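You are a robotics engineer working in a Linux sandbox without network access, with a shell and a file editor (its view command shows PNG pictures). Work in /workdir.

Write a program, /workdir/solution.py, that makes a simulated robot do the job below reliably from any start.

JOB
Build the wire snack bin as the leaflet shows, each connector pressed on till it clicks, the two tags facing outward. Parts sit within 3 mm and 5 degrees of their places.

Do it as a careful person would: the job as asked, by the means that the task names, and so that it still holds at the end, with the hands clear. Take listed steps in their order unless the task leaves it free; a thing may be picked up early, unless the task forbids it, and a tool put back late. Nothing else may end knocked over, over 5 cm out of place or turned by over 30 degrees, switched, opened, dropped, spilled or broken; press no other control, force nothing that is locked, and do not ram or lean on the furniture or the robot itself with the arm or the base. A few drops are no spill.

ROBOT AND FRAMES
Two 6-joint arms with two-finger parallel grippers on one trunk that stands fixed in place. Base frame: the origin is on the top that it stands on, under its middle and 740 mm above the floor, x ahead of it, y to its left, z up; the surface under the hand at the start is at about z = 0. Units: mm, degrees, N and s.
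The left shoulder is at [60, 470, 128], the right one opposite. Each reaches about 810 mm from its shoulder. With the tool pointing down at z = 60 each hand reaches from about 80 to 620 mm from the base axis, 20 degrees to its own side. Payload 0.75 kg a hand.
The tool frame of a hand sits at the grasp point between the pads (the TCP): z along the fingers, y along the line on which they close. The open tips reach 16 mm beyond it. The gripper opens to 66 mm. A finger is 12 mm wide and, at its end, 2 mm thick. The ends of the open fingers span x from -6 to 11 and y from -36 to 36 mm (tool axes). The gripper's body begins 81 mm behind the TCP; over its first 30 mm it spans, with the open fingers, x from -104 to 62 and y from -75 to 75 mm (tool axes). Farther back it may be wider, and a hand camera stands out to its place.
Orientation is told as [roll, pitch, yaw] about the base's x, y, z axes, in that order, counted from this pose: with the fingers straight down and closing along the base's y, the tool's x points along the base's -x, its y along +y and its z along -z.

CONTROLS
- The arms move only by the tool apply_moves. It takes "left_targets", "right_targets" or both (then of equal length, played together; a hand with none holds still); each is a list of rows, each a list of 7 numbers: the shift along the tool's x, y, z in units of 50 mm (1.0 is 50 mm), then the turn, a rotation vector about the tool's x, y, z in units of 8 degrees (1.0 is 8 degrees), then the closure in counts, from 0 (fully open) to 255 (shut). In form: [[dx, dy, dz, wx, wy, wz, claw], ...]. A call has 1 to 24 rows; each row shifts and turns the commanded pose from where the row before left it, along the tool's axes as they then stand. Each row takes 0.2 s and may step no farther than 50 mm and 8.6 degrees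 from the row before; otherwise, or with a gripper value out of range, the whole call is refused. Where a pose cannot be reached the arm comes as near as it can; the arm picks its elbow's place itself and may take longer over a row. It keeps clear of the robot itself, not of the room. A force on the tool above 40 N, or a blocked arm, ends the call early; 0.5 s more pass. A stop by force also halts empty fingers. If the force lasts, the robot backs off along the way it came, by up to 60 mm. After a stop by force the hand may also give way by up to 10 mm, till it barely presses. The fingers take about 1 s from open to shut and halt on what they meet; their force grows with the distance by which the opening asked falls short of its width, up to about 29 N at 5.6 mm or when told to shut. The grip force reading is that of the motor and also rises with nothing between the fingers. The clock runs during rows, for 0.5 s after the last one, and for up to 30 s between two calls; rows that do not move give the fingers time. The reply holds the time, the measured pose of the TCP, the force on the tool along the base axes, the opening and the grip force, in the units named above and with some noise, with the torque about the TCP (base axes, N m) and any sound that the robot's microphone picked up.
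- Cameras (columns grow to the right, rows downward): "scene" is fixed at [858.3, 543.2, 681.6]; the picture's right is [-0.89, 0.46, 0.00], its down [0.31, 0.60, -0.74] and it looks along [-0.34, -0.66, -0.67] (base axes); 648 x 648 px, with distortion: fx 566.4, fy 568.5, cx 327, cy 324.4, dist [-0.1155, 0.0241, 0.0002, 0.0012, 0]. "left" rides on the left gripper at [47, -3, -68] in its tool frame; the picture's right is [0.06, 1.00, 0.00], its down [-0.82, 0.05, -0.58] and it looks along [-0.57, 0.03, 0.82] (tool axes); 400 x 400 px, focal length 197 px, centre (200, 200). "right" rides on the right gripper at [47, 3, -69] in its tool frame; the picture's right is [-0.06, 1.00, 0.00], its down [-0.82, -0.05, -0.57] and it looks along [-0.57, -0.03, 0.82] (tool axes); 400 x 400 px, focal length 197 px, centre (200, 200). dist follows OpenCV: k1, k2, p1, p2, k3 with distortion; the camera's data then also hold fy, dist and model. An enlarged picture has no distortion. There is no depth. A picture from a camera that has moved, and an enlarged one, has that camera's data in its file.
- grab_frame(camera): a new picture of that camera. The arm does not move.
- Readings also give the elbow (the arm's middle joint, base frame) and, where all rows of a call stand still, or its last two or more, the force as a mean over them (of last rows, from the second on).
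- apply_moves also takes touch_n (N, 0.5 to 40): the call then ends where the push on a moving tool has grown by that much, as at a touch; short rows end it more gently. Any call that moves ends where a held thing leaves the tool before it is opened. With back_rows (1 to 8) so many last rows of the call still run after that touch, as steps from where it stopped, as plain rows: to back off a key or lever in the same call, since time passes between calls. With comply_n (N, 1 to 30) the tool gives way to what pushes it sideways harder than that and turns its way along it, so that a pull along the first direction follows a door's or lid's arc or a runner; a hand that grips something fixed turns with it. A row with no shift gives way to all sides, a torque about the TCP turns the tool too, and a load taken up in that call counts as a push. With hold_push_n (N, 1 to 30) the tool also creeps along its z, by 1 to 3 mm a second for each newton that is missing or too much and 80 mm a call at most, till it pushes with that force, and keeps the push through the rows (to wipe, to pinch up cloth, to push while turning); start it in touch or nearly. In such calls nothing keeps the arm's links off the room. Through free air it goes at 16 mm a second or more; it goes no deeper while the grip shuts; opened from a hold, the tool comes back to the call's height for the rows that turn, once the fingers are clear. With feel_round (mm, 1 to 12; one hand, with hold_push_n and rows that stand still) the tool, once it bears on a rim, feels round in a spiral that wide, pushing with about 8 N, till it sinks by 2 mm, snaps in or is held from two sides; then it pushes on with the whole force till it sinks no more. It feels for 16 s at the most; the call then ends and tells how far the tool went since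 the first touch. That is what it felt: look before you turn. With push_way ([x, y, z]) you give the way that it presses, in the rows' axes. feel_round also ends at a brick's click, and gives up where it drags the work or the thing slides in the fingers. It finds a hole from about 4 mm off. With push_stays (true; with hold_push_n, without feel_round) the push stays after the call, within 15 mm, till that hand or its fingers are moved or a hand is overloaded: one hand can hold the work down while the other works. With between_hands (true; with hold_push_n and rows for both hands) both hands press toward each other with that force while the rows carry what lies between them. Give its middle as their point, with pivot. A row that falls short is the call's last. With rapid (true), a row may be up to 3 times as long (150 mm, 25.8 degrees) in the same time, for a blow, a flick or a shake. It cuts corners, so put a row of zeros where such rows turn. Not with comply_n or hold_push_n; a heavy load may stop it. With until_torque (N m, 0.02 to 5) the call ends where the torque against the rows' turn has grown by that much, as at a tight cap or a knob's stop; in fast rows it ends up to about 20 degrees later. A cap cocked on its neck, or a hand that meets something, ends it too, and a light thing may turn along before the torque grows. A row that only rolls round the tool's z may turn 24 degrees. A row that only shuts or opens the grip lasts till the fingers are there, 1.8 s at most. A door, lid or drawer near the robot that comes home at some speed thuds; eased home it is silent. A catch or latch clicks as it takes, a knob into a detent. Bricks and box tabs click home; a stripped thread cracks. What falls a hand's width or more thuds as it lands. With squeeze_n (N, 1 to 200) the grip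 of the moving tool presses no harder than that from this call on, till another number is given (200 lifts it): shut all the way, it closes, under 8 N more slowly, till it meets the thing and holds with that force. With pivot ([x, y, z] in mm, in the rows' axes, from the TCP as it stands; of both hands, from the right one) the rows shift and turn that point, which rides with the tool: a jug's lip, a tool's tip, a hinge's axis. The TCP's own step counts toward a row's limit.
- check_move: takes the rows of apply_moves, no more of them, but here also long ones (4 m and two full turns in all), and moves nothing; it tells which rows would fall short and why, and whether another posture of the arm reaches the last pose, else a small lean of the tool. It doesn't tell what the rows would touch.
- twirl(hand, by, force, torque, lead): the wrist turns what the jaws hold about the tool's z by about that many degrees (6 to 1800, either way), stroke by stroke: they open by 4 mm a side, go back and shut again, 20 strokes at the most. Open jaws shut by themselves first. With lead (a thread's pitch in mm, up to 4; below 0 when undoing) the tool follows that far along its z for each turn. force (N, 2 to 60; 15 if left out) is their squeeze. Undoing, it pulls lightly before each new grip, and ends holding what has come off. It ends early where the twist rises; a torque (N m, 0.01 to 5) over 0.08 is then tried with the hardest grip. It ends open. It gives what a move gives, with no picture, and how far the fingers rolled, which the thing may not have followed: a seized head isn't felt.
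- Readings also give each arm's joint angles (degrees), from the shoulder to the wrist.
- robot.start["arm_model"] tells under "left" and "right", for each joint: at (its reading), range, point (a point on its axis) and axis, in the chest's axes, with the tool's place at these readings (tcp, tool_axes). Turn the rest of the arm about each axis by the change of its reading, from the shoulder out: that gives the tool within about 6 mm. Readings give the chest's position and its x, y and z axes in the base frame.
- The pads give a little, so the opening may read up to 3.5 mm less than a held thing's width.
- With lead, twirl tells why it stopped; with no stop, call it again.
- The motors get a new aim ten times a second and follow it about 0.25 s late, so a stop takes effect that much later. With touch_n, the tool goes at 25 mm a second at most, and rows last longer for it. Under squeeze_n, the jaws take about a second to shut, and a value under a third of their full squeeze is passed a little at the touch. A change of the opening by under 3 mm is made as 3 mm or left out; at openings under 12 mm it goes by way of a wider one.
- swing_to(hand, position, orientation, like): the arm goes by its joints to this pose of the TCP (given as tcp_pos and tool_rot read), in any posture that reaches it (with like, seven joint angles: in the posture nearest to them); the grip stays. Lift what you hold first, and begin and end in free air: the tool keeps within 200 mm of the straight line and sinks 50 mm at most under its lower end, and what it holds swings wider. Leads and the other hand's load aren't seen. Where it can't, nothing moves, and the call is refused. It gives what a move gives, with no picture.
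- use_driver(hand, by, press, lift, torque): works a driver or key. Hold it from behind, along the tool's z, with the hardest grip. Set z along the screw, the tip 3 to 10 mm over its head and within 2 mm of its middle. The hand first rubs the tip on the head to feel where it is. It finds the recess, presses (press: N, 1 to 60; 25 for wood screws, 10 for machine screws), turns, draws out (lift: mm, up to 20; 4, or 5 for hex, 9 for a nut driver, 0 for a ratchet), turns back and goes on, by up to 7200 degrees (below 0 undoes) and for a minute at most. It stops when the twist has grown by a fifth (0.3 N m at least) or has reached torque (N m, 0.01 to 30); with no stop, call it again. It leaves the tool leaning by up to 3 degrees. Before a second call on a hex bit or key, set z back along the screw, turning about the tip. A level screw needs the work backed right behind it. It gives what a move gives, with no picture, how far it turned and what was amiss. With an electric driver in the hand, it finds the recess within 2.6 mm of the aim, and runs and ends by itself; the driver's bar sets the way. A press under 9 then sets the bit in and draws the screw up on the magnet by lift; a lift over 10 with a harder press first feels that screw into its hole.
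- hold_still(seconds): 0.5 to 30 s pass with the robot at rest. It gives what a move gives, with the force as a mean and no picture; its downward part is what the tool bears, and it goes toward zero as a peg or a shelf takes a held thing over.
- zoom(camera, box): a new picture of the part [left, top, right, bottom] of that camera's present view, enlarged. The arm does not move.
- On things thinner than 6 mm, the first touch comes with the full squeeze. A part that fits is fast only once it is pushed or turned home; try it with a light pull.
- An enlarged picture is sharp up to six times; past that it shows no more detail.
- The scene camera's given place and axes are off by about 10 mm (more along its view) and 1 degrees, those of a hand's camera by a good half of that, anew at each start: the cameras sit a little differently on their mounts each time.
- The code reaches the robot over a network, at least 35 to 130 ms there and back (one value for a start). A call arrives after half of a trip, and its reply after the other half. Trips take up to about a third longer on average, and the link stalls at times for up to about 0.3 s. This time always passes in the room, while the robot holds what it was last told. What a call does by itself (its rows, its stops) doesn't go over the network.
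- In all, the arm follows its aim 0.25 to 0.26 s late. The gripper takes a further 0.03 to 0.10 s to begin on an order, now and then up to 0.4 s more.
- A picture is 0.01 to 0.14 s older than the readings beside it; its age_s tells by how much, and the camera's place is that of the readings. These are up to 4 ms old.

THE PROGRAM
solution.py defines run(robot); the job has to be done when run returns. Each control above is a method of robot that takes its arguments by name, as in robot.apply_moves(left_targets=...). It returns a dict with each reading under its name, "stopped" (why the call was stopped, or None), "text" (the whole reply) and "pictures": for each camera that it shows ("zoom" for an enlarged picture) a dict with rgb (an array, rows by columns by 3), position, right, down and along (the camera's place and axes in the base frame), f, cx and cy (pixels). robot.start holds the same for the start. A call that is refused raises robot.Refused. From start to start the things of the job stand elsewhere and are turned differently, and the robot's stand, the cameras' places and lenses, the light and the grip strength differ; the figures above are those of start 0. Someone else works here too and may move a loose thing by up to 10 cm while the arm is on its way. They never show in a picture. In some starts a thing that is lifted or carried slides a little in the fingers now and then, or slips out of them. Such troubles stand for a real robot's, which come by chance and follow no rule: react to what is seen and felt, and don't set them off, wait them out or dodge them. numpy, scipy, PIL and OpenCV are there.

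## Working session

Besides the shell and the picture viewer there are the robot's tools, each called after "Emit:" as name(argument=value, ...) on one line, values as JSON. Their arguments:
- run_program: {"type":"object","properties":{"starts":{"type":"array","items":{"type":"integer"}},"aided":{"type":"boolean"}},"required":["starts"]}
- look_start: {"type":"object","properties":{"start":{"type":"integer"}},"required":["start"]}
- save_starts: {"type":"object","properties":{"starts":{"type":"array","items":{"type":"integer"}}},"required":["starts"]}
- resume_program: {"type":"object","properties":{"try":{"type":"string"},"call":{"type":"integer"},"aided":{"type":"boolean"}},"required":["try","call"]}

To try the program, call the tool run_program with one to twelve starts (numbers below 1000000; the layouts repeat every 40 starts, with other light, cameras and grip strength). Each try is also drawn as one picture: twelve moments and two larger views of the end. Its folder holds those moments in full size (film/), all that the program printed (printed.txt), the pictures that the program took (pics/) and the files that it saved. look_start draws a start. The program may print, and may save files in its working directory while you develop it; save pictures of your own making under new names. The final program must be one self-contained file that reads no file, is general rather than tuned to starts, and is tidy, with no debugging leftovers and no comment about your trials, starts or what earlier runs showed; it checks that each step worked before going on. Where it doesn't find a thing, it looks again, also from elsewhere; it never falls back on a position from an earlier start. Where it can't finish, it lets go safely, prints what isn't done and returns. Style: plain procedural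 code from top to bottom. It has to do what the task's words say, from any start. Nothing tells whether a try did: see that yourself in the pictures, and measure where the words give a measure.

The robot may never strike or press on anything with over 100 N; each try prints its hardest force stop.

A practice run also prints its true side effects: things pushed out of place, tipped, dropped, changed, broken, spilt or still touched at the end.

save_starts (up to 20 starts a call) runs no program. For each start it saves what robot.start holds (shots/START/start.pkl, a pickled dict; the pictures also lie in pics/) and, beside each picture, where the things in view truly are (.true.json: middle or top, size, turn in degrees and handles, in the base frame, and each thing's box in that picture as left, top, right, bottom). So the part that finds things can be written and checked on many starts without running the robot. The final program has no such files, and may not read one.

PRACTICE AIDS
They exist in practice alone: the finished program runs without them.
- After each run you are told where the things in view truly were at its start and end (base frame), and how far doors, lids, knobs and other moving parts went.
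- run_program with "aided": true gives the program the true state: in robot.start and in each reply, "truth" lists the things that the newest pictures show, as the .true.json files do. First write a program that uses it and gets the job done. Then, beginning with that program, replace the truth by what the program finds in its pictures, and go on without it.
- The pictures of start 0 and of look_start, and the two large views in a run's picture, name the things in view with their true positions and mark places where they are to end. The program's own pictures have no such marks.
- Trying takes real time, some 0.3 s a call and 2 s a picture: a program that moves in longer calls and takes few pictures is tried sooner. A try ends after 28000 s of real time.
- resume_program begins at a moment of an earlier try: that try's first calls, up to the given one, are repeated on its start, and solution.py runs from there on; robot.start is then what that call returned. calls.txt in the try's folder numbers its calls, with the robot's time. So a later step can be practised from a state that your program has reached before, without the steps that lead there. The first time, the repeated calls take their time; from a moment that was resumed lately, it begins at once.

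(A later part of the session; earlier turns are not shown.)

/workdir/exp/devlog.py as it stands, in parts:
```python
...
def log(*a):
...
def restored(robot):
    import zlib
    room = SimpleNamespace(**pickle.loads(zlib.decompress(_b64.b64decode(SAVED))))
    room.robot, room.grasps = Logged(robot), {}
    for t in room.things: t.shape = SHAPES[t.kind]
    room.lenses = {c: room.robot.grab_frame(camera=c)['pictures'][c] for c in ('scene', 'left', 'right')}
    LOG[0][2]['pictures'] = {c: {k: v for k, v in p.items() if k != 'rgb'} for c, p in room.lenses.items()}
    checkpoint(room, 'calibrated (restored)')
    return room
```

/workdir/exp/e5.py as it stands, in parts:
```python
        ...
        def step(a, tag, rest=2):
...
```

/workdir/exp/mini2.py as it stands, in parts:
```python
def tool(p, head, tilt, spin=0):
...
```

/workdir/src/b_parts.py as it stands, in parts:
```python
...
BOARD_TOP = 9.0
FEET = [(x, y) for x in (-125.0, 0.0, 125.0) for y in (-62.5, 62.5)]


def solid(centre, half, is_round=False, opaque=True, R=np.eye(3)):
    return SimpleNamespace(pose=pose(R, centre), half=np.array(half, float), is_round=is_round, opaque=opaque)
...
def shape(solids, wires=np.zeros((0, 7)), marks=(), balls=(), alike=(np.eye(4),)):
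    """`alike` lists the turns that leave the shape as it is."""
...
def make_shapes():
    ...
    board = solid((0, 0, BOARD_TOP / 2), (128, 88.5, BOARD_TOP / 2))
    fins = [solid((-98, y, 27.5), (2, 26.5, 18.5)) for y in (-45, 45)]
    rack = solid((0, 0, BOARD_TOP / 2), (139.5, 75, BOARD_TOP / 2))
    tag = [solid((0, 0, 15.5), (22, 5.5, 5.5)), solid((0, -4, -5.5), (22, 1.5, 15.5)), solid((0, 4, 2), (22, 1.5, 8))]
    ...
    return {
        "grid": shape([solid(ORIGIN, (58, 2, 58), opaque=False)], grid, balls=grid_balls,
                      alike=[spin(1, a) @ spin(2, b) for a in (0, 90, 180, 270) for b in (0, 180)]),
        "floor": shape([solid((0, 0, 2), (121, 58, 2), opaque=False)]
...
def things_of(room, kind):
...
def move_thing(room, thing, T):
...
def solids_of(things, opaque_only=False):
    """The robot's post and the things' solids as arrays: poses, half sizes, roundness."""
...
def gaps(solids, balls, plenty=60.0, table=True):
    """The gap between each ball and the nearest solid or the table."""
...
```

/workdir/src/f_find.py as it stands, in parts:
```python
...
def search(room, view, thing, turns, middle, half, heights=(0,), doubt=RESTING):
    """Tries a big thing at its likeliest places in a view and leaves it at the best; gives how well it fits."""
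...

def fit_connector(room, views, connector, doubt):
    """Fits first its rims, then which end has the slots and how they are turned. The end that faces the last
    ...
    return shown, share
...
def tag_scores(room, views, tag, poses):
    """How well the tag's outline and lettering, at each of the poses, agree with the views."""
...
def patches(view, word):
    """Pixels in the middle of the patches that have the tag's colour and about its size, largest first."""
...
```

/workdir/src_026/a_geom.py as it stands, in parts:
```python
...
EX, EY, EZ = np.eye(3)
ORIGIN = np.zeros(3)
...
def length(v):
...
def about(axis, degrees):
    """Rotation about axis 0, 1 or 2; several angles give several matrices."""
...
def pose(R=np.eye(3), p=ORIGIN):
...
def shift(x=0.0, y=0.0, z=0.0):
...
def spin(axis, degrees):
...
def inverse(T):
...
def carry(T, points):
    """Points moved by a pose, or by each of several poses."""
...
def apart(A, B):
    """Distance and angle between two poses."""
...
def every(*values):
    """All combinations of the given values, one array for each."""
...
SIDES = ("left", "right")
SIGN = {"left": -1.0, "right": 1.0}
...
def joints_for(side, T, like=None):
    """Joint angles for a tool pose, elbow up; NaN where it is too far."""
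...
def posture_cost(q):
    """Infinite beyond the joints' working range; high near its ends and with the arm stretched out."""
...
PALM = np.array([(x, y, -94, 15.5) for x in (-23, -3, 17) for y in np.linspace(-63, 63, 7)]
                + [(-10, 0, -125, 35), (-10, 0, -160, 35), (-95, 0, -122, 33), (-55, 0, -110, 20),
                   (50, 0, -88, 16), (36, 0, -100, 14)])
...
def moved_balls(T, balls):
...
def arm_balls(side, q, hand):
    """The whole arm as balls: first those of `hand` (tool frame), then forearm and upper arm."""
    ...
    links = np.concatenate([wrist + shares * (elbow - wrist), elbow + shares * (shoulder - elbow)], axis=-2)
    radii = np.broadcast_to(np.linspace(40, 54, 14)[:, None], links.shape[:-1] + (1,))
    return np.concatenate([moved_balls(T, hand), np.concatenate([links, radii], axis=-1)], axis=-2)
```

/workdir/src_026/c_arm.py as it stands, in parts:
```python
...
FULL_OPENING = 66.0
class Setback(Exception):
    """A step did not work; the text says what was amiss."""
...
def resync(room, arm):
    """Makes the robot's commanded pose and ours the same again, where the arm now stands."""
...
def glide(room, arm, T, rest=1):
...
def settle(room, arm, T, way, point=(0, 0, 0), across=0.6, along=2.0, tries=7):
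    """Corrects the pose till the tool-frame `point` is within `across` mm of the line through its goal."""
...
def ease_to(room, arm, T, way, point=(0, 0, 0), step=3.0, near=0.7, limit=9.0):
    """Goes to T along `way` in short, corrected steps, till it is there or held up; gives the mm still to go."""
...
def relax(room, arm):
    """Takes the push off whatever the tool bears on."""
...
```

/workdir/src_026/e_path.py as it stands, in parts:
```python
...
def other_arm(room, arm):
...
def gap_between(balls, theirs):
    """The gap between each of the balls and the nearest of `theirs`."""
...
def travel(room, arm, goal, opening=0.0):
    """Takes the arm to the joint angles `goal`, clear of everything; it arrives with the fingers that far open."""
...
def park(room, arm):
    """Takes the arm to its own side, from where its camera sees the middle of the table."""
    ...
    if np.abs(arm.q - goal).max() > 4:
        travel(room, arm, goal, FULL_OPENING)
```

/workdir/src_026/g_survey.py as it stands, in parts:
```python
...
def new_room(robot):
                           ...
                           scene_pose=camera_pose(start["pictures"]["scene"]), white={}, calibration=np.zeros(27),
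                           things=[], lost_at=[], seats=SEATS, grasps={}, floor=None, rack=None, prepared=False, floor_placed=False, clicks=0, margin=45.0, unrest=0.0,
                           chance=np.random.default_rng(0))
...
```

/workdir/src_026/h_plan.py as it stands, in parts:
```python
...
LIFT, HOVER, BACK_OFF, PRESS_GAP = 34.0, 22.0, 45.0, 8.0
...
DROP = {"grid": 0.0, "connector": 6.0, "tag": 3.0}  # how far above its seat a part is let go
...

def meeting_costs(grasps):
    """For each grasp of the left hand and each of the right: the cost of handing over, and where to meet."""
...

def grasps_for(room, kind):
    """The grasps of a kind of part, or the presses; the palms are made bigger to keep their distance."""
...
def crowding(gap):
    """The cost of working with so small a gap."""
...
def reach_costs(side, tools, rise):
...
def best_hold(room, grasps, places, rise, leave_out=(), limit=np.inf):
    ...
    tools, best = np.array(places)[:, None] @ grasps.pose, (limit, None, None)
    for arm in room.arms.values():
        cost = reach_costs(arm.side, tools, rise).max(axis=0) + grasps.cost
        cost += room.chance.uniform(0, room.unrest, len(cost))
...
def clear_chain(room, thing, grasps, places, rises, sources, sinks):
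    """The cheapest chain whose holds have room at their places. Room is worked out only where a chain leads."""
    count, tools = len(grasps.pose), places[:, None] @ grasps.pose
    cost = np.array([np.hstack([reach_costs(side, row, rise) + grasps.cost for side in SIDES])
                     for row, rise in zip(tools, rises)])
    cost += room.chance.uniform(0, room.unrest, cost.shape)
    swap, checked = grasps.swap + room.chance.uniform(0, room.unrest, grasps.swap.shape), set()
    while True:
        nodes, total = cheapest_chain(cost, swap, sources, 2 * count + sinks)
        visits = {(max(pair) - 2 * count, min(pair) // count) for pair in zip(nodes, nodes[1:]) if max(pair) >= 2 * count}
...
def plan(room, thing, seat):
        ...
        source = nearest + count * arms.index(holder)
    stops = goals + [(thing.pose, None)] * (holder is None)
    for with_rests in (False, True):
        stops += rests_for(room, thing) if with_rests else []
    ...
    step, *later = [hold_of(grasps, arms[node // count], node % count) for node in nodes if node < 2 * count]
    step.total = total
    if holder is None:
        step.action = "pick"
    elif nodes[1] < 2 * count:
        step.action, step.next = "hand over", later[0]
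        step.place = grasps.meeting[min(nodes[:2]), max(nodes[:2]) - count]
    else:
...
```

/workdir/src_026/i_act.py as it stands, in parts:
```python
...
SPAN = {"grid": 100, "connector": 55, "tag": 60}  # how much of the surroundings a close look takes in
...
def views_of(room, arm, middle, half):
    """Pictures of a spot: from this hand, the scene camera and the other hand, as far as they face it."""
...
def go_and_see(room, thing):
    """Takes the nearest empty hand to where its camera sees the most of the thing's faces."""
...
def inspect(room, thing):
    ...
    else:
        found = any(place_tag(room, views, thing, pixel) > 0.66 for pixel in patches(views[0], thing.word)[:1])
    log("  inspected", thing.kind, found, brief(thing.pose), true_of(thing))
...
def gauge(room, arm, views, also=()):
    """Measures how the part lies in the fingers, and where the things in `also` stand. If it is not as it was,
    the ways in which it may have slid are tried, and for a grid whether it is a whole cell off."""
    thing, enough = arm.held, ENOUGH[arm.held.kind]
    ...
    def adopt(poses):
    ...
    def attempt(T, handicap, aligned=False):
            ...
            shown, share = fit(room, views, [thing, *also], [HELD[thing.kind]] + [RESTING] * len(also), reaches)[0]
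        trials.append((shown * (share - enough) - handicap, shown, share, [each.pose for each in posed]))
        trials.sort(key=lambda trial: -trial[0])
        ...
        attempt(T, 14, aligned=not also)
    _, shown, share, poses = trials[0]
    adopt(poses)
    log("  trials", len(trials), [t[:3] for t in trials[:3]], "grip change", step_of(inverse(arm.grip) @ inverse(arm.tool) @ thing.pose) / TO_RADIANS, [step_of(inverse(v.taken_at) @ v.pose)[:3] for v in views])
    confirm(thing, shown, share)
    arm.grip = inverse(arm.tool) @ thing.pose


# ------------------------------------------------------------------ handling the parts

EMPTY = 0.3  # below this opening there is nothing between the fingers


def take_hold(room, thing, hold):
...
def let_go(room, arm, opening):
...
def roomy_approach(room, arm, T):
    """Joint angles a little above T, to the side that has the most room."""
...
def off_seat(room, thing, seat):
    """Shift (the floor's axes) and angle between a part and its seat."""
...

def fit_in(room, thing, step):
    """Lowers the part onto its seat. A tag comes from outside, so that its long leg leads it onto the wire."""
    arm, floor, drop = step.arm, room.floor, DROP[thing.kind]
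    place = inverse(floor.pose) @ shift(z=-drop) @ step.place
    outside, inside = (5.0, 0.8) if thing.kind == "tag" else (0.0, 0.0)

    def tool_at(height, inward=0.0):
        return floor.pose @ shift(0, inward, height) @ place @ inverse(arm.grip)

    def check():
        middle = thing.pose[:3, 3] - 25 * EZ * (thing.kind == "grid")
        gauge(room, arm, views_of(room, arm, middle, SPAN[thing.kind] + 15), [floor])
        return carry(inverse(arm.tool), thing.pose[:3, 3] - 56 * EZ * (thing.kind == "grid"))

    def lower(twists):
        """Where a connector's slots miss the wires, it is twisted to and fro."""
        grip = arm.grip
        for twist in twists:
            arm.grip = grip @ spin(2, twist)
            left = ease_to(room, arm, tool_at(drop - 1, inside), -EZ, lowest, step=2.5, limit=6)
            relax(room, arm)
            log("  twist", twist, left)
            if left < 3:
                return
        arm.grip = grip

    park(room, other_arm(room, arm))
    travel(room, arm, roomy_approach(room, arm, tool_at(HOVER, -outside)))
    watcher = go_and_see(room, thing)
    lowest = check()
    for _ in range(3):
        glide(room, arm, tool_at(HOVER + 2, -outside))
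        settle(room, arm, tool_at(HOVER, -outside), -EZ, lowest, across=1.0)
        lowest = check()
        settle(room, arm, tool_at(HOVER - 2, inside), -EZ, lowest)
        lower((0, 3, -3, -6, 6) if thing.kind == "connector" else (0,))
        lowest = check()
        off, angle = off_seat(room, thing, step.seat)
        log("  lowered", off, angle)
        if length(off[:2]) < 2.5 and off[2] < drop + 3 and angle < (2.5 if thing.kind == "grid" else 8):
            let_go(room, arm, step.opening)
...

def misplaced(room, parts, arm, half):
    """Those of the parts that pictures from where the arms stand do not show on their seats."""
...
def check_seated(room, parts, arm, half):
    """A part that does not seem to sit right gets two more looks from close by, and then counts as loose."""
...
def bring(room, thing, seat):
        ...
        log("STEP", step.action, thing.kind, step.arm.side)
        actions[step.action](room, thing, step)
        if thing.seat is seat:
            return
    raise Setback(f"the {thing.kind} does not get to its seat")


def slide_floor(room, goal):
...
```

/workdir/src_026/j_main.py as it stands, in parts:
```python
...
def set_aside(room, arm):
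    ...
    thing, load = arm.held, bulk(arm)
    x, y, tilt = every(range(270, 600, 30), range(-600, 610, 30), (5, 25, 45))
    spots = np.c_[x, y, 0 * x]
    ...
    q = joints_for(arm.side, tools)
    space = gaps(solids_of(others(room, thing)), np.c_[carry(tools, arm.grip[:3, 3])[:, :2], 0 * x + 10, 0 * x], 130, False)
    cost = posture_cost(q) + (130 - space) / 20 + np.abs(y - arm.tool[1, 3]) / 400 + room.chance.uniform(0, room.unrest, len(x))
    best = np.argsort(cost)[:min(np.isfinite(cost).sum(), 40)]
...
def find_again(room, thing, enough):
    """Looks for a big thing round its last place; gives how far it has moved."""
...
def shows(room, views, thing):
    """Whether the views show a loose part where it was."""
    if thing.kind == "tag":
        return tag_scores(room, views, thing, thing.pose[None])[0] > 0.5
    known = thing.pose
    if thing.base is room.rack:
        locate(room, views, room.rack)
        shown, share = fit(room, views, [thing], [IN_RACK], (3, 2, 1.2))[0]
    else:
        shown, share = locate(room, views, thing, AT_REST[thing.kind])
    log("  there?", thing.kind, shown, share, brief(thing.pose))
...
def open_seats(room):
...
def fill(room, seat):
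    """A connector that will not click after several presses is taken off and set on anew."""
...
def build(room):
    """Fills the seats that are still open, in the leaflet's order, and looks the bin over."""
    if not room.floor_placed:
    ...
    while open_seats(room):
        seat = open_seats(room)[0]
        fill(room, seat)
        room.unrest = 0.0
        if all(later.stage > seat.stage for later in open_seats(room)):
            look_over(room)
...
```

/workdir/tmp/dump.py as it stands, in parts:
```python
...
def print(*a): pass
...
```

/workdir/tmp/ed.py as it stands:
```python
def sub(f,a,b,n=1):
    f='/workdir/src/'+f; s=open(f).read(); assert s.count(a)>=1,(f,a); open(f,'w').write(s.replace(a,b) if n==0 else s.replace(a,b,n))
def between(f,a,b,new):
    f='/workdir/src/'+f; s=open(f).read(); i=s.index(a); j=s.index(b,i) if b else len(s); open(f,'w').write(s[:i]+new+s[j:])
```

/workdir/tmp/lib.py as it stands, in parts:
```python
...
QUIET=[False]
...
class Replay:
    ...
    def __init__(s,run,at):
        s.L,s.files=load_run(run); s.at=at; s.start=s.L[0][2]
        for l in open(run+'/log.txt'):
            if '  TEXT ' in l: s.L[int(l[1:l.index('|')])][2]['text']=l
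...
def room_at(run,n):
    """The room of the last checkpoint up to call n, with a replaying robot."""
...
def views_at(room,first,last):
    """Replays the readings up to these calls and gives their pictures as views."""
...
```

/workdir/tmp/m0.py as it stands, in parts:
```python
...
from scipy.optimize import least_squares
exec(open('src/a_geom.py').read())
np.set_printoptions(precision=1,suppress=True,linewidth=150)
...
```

```bash
cd /workdir; python3 - <<'E'
exec(open('tmp/ed.py').read())
sub('a_geom.py',"radii = np.broadcast_to(np.linspace(40, 54, 14)[:, None], links.shape[:-1] + (1,))","radii = np.broadcast_to(np.minimum(44 + 3 * np.arange(14.0), 60)[:, None], links.shape[:-1] + (1,))")
between('h_plan.py',"def meeting_costs(","def grasps_for(",'''def airy_costs(room, side, tools):
    """How hard it is for an arm to hold its tool at these poses, high above the table, and to back off from there."""
    q = joints_for(side, np.stack([tools, tools @ shift(z=-BACK_OFF)]))
    cost = posture_cost(q).max(axis=0) + np.where((tools[..., 2, 2] < 0.1) & (SIGN[side] * tools[..., 1, 2] > 0), 0, np.inf)
    fair = np.isfinite(cost)
    links = arm_balls(side, q[:, fair], PALM[-4:])
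    cost[fair] += crowding(gaps(solids_of(things_of(room, "leaflet")), links).min(axis=(0, 2)) / 4)
    return cost


def meeting_costs(room, grasps):
    """For each grasp of the left hand and each of the right: the cost of handing over, and where to meet."""
    y, yaw, lean, roll = every((-60, 0, 60), (70, 90, 110, 250, 270, 290), (-25, 0, 25), range(0, 360, 30))
    meetings = pose(about(2, yaw) @ about(0, lean) @ about(1, roll), np.c_[np.full(len(y), 440), y, np.full(len(y), 290)])
    left, right = (airy_costs(room, side, meetings[:, None] @ grasps.pose) for side in SIDES)
    best = np.array([np.argmin(column[:, None] + right, axis=0) for column in left.T])
    cost = left[best, np.arange(len(best))[:, None]] + right[best, np.arange(len(best))]
    fingers = moved_balls(grasps.pose, grasps.hand[:, :-len(PALM):2])
    palms = [moved_balls(grasps.pose @ shift(z=-back), grasps.hand[:, -len(PALM):]) for back in np.linspace(0, BACK_OFF, 3)]
    standing, passing = np.hstack([fingers, palms[0]]), np.hstack([fingers, *palms])
    crowded = np.zeros_like(cost)
    for own, row, fair in zip(passing, crowded, np.isfinite(cost) | np.isfinite(cost.T)):
        row[fair] = crowding(gap_between(standing[fair], own).min(axis=1, initial=99) / 5)
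    return cost + np.maximum(crowded, crowded.T), meetings[best]


''')
sub('h_plan.py',"meeting_costs(grasps)","meeting_costs(room, grasps)")
sub('h_plan.py','''    count, tools = len(grasps.pose), places[:, None] @ grasps.pose
    cost = np.array([np.hstack([reach_costs(side, row, rise) + grasps.cost for side in SIDES])
                     for row, rise in zip(tools, rises)])
    cost += room.chance.uniform(0, room.unrest, cost.shape)
    swap, checked = grasps.swap + room.chance.uniform(0, room.unrest, grasps.swap.shape), set()
''','''    count, tools = len(grasps.pose), places[:, None] @ grasps.pose
    cost = np.array([np.hstack([reach_costs(side, row, rise) + grasps.cost for side in SIDES])
                     for row, rise in zip(tools, rises)])
    failures = 0.7 * np.bincount([node for kind, node in room.failed if kind == thing.kind], minlength=2 * count)
    cost += room.chance.uniform(0, room.unrest / 2, cost.shape) + failures
    swap, checked = grasps.swap + failures[:count, None] + failures[count:], set()
''')
sub('h_plan.py','''    stops = goals + [(thing.pose, None)] * (holder is None)
''','''    stops = goals + [(resting(room, thing, EZ), None)] * (holder is None)
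''')
sub('h_plan.py','''    step.total = total
    if holder is None:
        step.action = "pick"
    elif nodes[1] < 2 * count:
        step.action, step.next = "hand over", later[0]
''','''    step.node = nodes[holder is None]
    if holder is None:
        step.action = "pick"
    elif nodes[1] < 2 * count:
        step.action, step.next, step.node = "hand over", later[0], nodes[1]
''')
sub('g_survey.py',"lost_at=[], ","lost_at=[], failed=[], ")
E
grep -n "lower_onto\|step.total" src/*.py tmp/p0.py | cut -c1-140; cat tmp/p0.py | head -50
```

```text
src/f_find.py:51:def lower_onto(room, thing, eye):
src/f_find.py:98:                lower_onto(room, connector, view.pose[:3, 3])
src/f_find.py:242:            lower_onto(room, tag, views[0].pose[:3, 3])
exec(open('tmp/lib.py').read())
QUIET[0]=True; LAY=pickle.load(open('tmp/layouts.pkl','rb')); GR={}
def make(s,flip=0,floor=None):
    l=LAY[s]; room=new_room(SimpleNamespace(start=pickle.load(open(f'shots/{s}/start.pkl','rb')))); room.grasps=GR; room.margin=22
    room.floor=add_thing(room,'floor',(l['floor'] if floor is None else floor)@spin(2,flip)); room.rack=add_thing(room,'rack',l['rack'])
    for S in RACK_SLOTS: add_thing(room,'grid',l['rack']@S,room.rack)
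    add_thing(room,'leaflet',l['leaflet']); add_thing(room,'board',l['board'])
    for k,T,w in l['small']: add_thing(room,k,T).word=w
    return room
def dry(room):
    out=[]; pr=[]
    board=things_of(room,'board')[0].pose[:3,3]; room.seats=sorted(SEATS,key=lambda seat:(seat.stage,-length(carry(room.floor.pose,seat.place[:3,3])-board)))
    for seat in room.seats:
        kind,word=seat.kind,seat.word
        thing=min((t for t in things_of(room,kind) if t.word==word and t.base is not room.floor),key=lambda t:best_hold(room,grasps_for(room,kind),[t.pose],LIFT,[t])[0])
        try:
            st=plan(room,thing,seat); c=st.total; txt=st.arm.side[0]
            txt+="^"*int(st.sink>0); st.arm.held,st.arm.grip=thing,inverse(st.tool); s2=plan(room,thing,seat); st.arm.held=None; txt+={'fit':'','hand over':'H','put down':'P'}[s2.action]
            if s2.action=='fit' and s2.seat is not seat: txt+='S'
            if s2.action=='hand over': txt+="^"*int(s2.next.sink>0)
        except Setback: c=99; txt='!'
        for a in room.arms.values(): a.held=None
        thing.pose,thing.base,thing.seat=room.floor.pose@seat.place,room.floor,seat; out.append(f'{txt}{c:.1f}')
        if kind=='connector': pr.append(best_hold(room,grasps_for(room,'press'),[thing.pose@shift(z=10)],LIFT)[0])
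    return ' '.join(out[:7])+' | '+' '.join(out[7:13])+' press %.1f | '%max(pr)+' '.join(out[13:])
if __name__=='__main__':
  for s in map(int,sys.argv[1:]):
    t0=time.time(); room=make(s); start=room.floor.pose
    c0=[building_cost(room,start@f,200) for f in spin(2,(0,180))]
    try: goal,flip=place_for_floor(room)
    except Setback as e: print(s,e); continue
    t1=time.time(); room.floor.pose=goal@flip
    print(s,brief(start)[[0,1,5]],_fmt(c0),'move',goal[:2,3]-start[:2,3],round(float(bearing((inverse(start)@goal)[:3,0]))),'cost %.1f'%building_cost(room,goal@flip,200),'%.0fs'%(t1-t0),'\n   ',dry(room),'%.0fs'%(time.time()-t1),flush=True)
```

```bash
cd /workdir; python3 - <<'E'
exec(open('tmp/ed.py').read())
between('f_find.py',"def lower_onto(","def fit_connector(",'''def first_free(room, thing, shifts):
    """The thing's pose after the first of the shifts that leaves it sunk neither into the table nor into a board."""
    poses = pose(p=shifts) @ thing.pose
    supports = solids_of(things_of(room, "board") + things_of(room, "rack") + [room.floor])
    supports = [column[supports[0][:, 2, 3] < BOARD_TOP + 4] for column in supports]
    return poses[np.argmax(gaps(supports, moved_balls(poses, thing.shape.balls)).min(axis=1) > -0.7)]


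def lower_onto(room, thing, eye):
    """One picture leaves the distance open: the thing goes along the line of sight till it rests on something."""
    sight = thing.pose[:3, 3] - eye
    thing.pose = first_free(room, thing, np.outer(np.arange(2, 45, 0.5) - thing.pose[2, 3], sight / sight[2]))


''')
sub('h_plan.py',"resting(room, thing, EZ)","first_free(room, thing, np.outer(np.arange(0, 16, 0.5), EZ))")
sub('e_path.py','''        travel(room, arm, goal, FULL_OPENING)
''','''        travel(room, arm, goal, FULL_OPENING)
        resync(room, arm)
''')
between('i_act.py',"def fit_in(","def misplaced(",'''def fit_in(room, thing, step):
    """Lowers the part onto its seat. A tag comes from outside and leans its long leg on the wire, which leads it."""
    arm, floor, drop, is_tag = step.arm, room.floor, DROP[thing.kind], thing.kind == "tag"
    place = inverse(floor.pose) @ shift(z=-drop) @ step.place

    def tool_at(height, inward=0.0):
        return floor.pose @ shift(0, inward * is_tag, height) @ place @ inverse(arm.grip)

    def check():
        middle = thing.pose[:3, 3] - 25 * EZ * (thing.kind == "grid")
        gauge(room, arm, views_of(room, arm, middle, SPAN[thing.kind] + 15), [floor])
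        return carry(inverse(arm.tool), thing.pose[:3, 3] - 56 * EZ * (thing.kind == "grid"))

    def lower(lean):
        """Where a connector's slots miss the wires, it is twisted to and fro."""
        grip = arm.grip
        for twist in (0, 3, -3, -6, 6) if thing.kind == "connector" else (0, 0):
            arm.grip = grip @ spin(2, twist)
            left = ease_to(room, arm, tool_at(drop - 1, lean), -EZ, lowest, step=2.5, limit=6)
            log("  twist", twist, left)
            if left > 0.7:
                relax(room, arm)
            if left < 3:
                return
        arm.grip = grip

    park(room, other_arm(room, arm))
    travel(room, arm, roomy_approach(room, arm, tool_at(HOVER, -6)))
    watcher = go_and_see(room, thing)
    lowest = check()
    for lean in (1.5, 3.0, 4.0):
        glide(room, arm, tool_at(HOVER + 2, -6))
        settle(room, arm, tool_at(HOVER, -6), -EZ, lowest, across=1.0)
        lowest = check()
        settle(room, arm, tool_at(HOVER - 2, lean), -EZ, lowest)
        lower(lean)
        lowest = check()
        off, angle = off_seat(room, thing, step.seat)
        if is_tag and off[2] < 9 and abs(off[0]) > 1:
            settle(room, arm, tool_at(drop - 1), -EZ, lowest, tries=4)
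            lowest = check()
            off, angle = off_seat(room, thing, step.seat)
        log("  lowered", off, angle)
        if (np.abs(off) < LET_GO_WITHIN[thing.kind][:3]).all() and angle < LET_GO_WITHIN[thing.kind][3]:
            let_go(room, arm, step.opening)
            thing.pose, thing.base, thing.seat = floor.pose @ place, floor, step.seat
            check_seated(room, [thing], arm, SPAN[thing.kind] + 15)
            return park(room, watcher)
        ease_to(room, arm, shift(z=HOVER - off[2]) @ arm.tool, EZ, step=8, near=2)
    raise Setback(f"the {thing.kind} does not go onto its seat")


''')
sub('i_act.py','''nothing between the fingers
''','''nothing between the fingers
LET_GO_WITHIN = {"grid": (2.3, 2.3, 3, 2.5), "connector": (2.3, 2.3, 9, 8), "tag": (1.8, 3.5, 9, 8)}  # x, y, z, angle
''')
sub('i_act.py','''        actions[step.action](room, thing, step)
''','''        try:
            actions[step.action](room, thing, step)
        except Setback:
            room.failed.append((thing.kind, step.node))
            raise
''')
sub('i_act.py','''> 0.66 for pixel in patches(views[0], thing.word)[:1])''','''> 0.85 - room.unrest / 25 for pixel in patches(views[0], thing.word)[:1])''')
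sub('j_main.py','''every(range(270, 600, 30), range(-600, 610, 30), (5, 25, 45))''','''every(range(300, 580, 20), range(-460, 470, 20), (5, 25, 45))''')
sub('j_main.py','''(130 - space) / 20 + np.abs(y - arm.tool[1, 3]) / 400 +''','''(110 - space) / 15 + np.abs(y) / 400 +''')
sub('j_main.py','''0 * x], 130, False)''','''0 * x], 110, False)''')
sub('j_main.py','''    for arm in room.arms.values():
        if arm.held is not None and room.unrest > 2:''','''    find_again(room, things_of(room, "board")[0], 0.2)
    for arm in room.arms.values():
        if arm.held is not None and room.unrest > 2:''')
sub('j_main.py','''        seat = open_seats(room)[0]
        fill(room, seat)
        room.unrest = 0.0
''','''        due = [seat for seat in open_seats(room) if seat.stage == open_seats(room)[0].stage]
        seat = due[-1 if room.unrest > 3.5 else 0]
        fill(room, seat)
        room.unrest, room.failed = 0.0, []
''')
sub('j_main.py','''    """Fills the seats that are still open, in the leaflet's order, and looks the bin over."""''','''    """Fills the open seats in the leaflet's order; one that gives much trouble is put off within its step."""''')
E
sed -i 's/    room.robot, room.grasps = Logged(robot), {}/    room.robot, room.grasps = Logged(robot), {}; room.failed = getattr(room, "failed", [])/' exp/devlog.py
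sed -i 's/room.lenses=room.robot.start\[.pictures.\]; room.grasps={}/&; room.failed=getattr(room,"failed",[])/' tmp/lib.py
sed -i 's/c=st.total;/c=TOT[0];/; 2a TOT=[0]\ndef log(*a):\n    if a[0]=="plan": TOT[0]=a[3]' tmp/p0.py
python3 tmp/p0.py 2 9 12 0 1 3 5
```

```text
2 [492.  25. 148.] [15.98, inf] move [-30.   0.] 0 cost 3.1 22s 
    rH4.0 rH3.8 r3.0 r2.2 r2.2 rH4.0 rH4.1 | lS3.6 l2.1 l6.8 l1.8 l2.2 l2.0 press 1.5 | lH9.5 lP8.9 9s
9 [ 471.   11. -173.] [5.7, inf] move [0. 0.] 0 cost 5.7 3s 
    r2.1 r2.7 r2.1 rH4.2 r3.4 r3.8 rH^5.6 | lS3.9 lS5.5 lS3.6 l1.9 l2.1 l2.2 press 1.1 | lH6.0 l3.8 8s
12 [513. 114. -39.] [26.4, inf] move [-45.   0.] -12 cost 2.0 4s 
    l2.8 rH3.7 r3.3 rH4.1 rH3.8 rH3.9 rH3.9 | l3.6 l4.2 l1.9 l1.8 l1.9 l1.8 press 1.0 | lP9.4 l1.9 7s
0 [ 519.  -90. -112.] [5.49, inf] move [0. 0.] 0 cost 5.5 1s 
    r2.2 r4.5 r2.1 rH4.1 rH4.1 r2.3 r3.7 | lP4.9 lP4.4 lP4.3 l2.5 l5.6 l8.0 press 2.3 | lH5.4 l5.5 13s
1 [ 506.   -3. -172.] [8.53, inf] move [-15.   0.] 0 cost 3.1 1s 
    r2.1 r2.8 r2.2 rH4.6 r3.8 rH4.1 rH^5.2 | l2.7 lS5.7 l3.5 l2.0 l2.2 l2.9 press 1.5 | l4.2 l4.4 5s
3 [518. 102.  -9.] [inf, inf] move [ 0. 40.] 12 cost 10.0 2s 
    rH4.1 rH^5.0 rH3.9 rH5.4 rH4.7 r^H5.4 r^H5.4 | l1.7 l4.9 l2.6 l1.9 l2.7 l3.3 press 1.6 | lH9.3 l2.1 8s
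5 [518.  65. -93.] [4.63, inf] move [0. 0.] 0 cost 4.6 1s 
    rH5.4 rH4.1 r2.4 rH4.0 rH4.0 r3.0 r^H5.8 | lS5.7 l2.8 l2.5 l1.7 l2.0 l1.8 press 0.8 | lH6.4 l2.1 6s
```

```bash
cd /workdir; python3 - <<'E'
exec(open('tmp/ed.py').read())
sub('i_act.py','''    _, shown, share, poses = trials[0]
''','''    if thing.kind == "tag":
        adopt(trials[0][3])
        turned = thing.pose @ SQUARE_TURNS
        likeliest = np.argmax(tag_scores(room, views, thing, turned))
        if likeliest:
            attempt(turned[likeliest], 3)
    _, shown, share, poses = trials[0]
''')
sub('i_act.py','''    the ways in which it may have slid are tried, and for a grid whether it is a whole cell off."""''','''    the ways in which it may have slid are tried; a grid may be a whole cell off, a tag another way round."""''')
sub('b_parts.py','''        "grid": shape([solid(ORIGIN, (58, 2, 58), opaque=False)], grid, balls=grid_balls,
                      alike=[spin(1, a) @ spin(2, b) for a in (0, 90, 180, 270) for b in (0, 180)]),''','''        "grid": shape([solid(ORIGIN, (58, 2, 58), opaque=False)], grid, balls=grid_balls, alike=SQUARE_TURNS),''')
sub('b_parts.py','''(-62.5, 62.5)]

''','''(-62.5, 62.5)]
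SQUARE_TURNS = np.array([spin(1, a) @ spin(2, b) for a in (0, 90, 180, 270) for b in (0, 180)])

''')
E
cat > tmp/t9.py <<'E'
exec(open('tmp/lib.py').read())
import re,ast,copy
QUIET[0]=True
def pose_of(b): return pose(Rotation.from_euler('xyz',b[3:],degrees=True).as_matrix(),b[:3])
tot=[0,0,0,0]
for run in sorted(glob.glob('runs/026_*')):
    lines=open(run+'/log.txt').read().split('\n'); word=None; count=0
    for k,l in enumerate(lines):
        if 'tag? ' in l: word=l.split()[2]
        if 'STEP' in l: count=0
        if 'seen tag' in l and 'trials' in lines[k-1]:
            count+=1
            if count>2 or (run[-2:] in('t2','12','t9') and int(l[1:l.index('|')])>{'t2':1360,'12':1100,'t9':1310}[run[-2:]]) or run[-2:]=='t4': continue
            n=int(l[1:l.index('|')]); T=pose_of(ast.literal_eval(re.search(r'seen tag \S+ \S+ (\[[^]]*\])',l).group(1)))
            room=room_at(run[5:],n-4); L=room.robot.L; first=n
            while L[first-1][0]=='zoom': first-=1
            for a in room.arms.values(): a.held=None
            views=views_at(room,first,n); also=[room.floor] if 'seen floor' in lines[k-2] else []
            tag=[t for t in room.things if t.word==word][0]; arm=min(room.arms.values(),key=lambda a:length(a.tool[:3,3]-T[:3,3]))
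            arm.held=tag; res=''; F=room.floor.pose; D=[v.doubt for v in views]
            for S in SQUARE_TURNS:
                for v,d in zip(views,D): v.pose=v.taken_at; v.doubt=d
                move_thing(room,room.floor,F); tag.pose=T@S; arm.grip=inverse(arm.tool)@tag.pose
                try: gauge(room,arm,views,also); far,wide=apart(tag.pose,T); c='.' if wide<8 and far<5 else 'X'
                except Setback: c='s'
                res+=c
            print(run[9:],n,word,len(views),bool(also),res,flush=True)
E
python3 tmp/t9.py
```

```text
start12 1099 salty 3 False .XXX.XXX
start14 1334 salty 3 False .X.XXX.X
start14 1339 salty 3 False .X.XXX.X
start14 1359 salty 3 True .....X..
start14 1365 salty 3 True .X......
start14 1460 sweet 3 False .X......
start14 1465 sweet 3 False .......X
start14 1485 sweet 3 True .X..XX.X
start14 1490 sweet 3 True ........
start15 1040 salty 3 True ...X...X
start15 1045 salty 3 True ........
start15 1092 sweet 3 True .....s.s
start15 1101 sweet 3 True ........
start18 1112 salty 3 True .....X..
start18 1123 salty 3 True .X......
start18 1174 sweet 3 True ........
start18 1179 sweet 3 True ........
start2 1189 sweet 3 False ..XX.X.X
start2 1194 sweet 3 False ..X...XX
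start2 1215 sweet 3 False ..s..X.X
start2 1220 sweet 3 False .....X..
start2 1241 sweet 3 True .....s..
start2 1247 sweet 3 True ........Traceback (most recent call last):
  File "/workdir/tmp/t9.py", line 19, in <module>
    tag=[t for t in room.things if t.word==word][0]; arm=min(room.arms.values(),key=lambda a:length(a.tool[:3,3]-T[:3,3]))
        ~~~~~~~~~~~~~~~~~~~~~~~~~~~~~~~~~~~~~~~~^^^
IndexError: list index out of range
```

```bash
cd /workdir; python3 - <<'E'
exec(open('tmp/ed.py').read())
between('i_act.py','''    if thing.kind == "tag":
        adopt(''','''    _, shown, share, poses = trials[0]''','''    for T in trials[0][3][0] @ SQUARE_TURNS[1:] if thing.kind == "tag" else ():
        attempt(T, 12, aligned=not also)
''')
sub('i_act.py','''        trials.append((shown * (share - enough) - handicap,''','''        likeness = 150 * tag_scores(room, views, thing, thing.pose[None])[0] if thing.kind == "tag" else 0
        trials.append((shown * (share - enough) + likeness - handicap,''')
E
sed -i "s/            tag=\[t for t in room.things if t.word==word\]\[0\];/            room.things+=[new_thing('tag',T,word)]*all(t.word!=word for t in room.things)\n&/" tmp/t9.py; time python3 tmp/t9.py | paste - - 
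```

```text
Still running in the background as job /tmp/bash_jobs.1000/49cce5c8f5f6 (pid 7336).
```

```bash
cd /workdir; for f in $(grep -l "left the tool" runs/*/log.txt); do grep -n "left the tool" $f | grep SETBACK | cut -d: -f1 | while read n; do echo "$f: $(head -$n $f | grep -E 'STEP|shut|travel|SETBACK' | tail -4 | sed -E 's/^\[([0-9]+)\|[0-9]+\|[0-9]+\]/\1/; s/spare [-0-9.]+ goal \[[^]]*\]//; s/SETBACK.*/LOST/; s/, /,/g' | cut -c1-48 | tr '\n' '|')"; done; done | sed 's/runs.//; s/.log.txt//' | tail -30; ls runs | wc -l
```

```text
025_start4: 460 travel right 1  [350.0,-500.0,290.0,-180.0,4|485 STEP hand over grid right|485 travel right 2  [445.8,-78.7,342.8,-124.4,18|487 LOST|
026_start4: 580   shut 34.9 for 34.8 [-0.5,0.8,-0.2]|583 STEP fit connector left|583 travel left 2  [560.9,117.8,190.7,180.0,28.0|585 LOST|
58
```

```bash
cd /workdir; ps aux | grep t9 | head -3 | cut -c1-150; cat /tmp/bash_jobs.1000/49cce5c8f5f6/stdout; grep -h "SETBACK" runs/01[3-9]*/log.txt runs/02*/log.txt | sed 's/.*SETBACK//' | cut -c1-110 | sort | uniq -c | sort -rn | head -30
```

```text
agent     7622  0.0  0.0   4320  2676 ?        S    11:52   0:00 grep t9
     13  the grid is not where it should be
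     12  the tag is not where it should be
     11  no grasp brings the tag to its place
      7  the connector does not go onto its seat
      6  a tag is not to be found
      5  a grid is not to be found
      4  there is no room for the right arm
      4  there is no room for the left arm
      4  the tag does not go onto its seat
      3  the grid does not go onto its seat
      3  the connector is not where it should be
      2  the floor is not where it should be
      2  the connector does not click
      1  the right arm was stopped: stopped in row 11 (right hand): the held thing left the tool; the commanded pose i
      1  the left arm was stopped: stopped in row 4 (left hand): the held thing left the tool; the commanded pose is n
      1  the connector does not sit right
      1  a grid does not sit right
```

```bash
cat /tmp/bash_jobs.1000/49cce5c8f5f6/stdout /tmp/bash_jobs.1000/49cce5c8f5f6/stderr
```

```text
start12 1099 salty 3 False ........	start14 1334 salty 3 False .....X..
start14 1339 salty 3 False ....X...	start14 1359 salty 3 True ........
start14 1365 salty 3 True ........	start14 1460 sweet 3 False ........
start14 1465 sweet 3 False ........	start14 1485 sweet 3 True ........
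start14 1490 sweet 3 True ........	start15 1040 salty 3 True ...X...X
start15 1045 salty 3 True ........	start15 1092 sweet 3 True ...s....
start15 1101 sweet 3 True ........	start18 1112 salty 3 True .....X..
start18 1123 salty 3 True ........	start18 1174 sweet 3 True ........
start18 1179 sweet 3 True ........	start2 1189 sweet 3 False ..X.....
start2 1194 sweet 3 False ........	start2 1215 sweet 3 False ........
start2 1220 sweet 3 False ........	start2 1241 sweet 3 True .....s..
start2 1247 sweet 3 True ........	start2 1303 salty 3 False ..XX..XX
start2 1307 salty 3 False ........	start2 1327 salty 3 False ..X.....
start2 1331 salty 3 False ........	start2 1355 salty 3 True ........
start7 1062 salty 3 True ........	start7 1067 salty 3 True ........
start7 1134 sweet 3 True ........	start7 1139 sweet 3 True ........
start9 1277 salty 3 False ........	start9 1282 salty 3 False .....X..
start9 1300 salty 3 True ........	start9 1306 salty 3 True ........

real	15m37.067s
user	18m42.882s
sys	0m45.967s
```

```bash
cd /workdir; python3 - <<'E'
exec(open('tmp/ed.py').read())
sub('i_act.py','''    arm.grip = inverse(arm.tool) @ thing.pose

''','''    arm.grip = inverse(arm.tool) @ thing.pose
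    if apart(first[0], thing.pose)[1] > 15:
        raise Setback(f"the {thing.kind} has turned in the fingers")

''')
E
./build.sh e13 && python3 tmp/undef.py solution.py; rm -rf src_027; cp -r src src_027
```

```text
unused ['_os', 'run']
```

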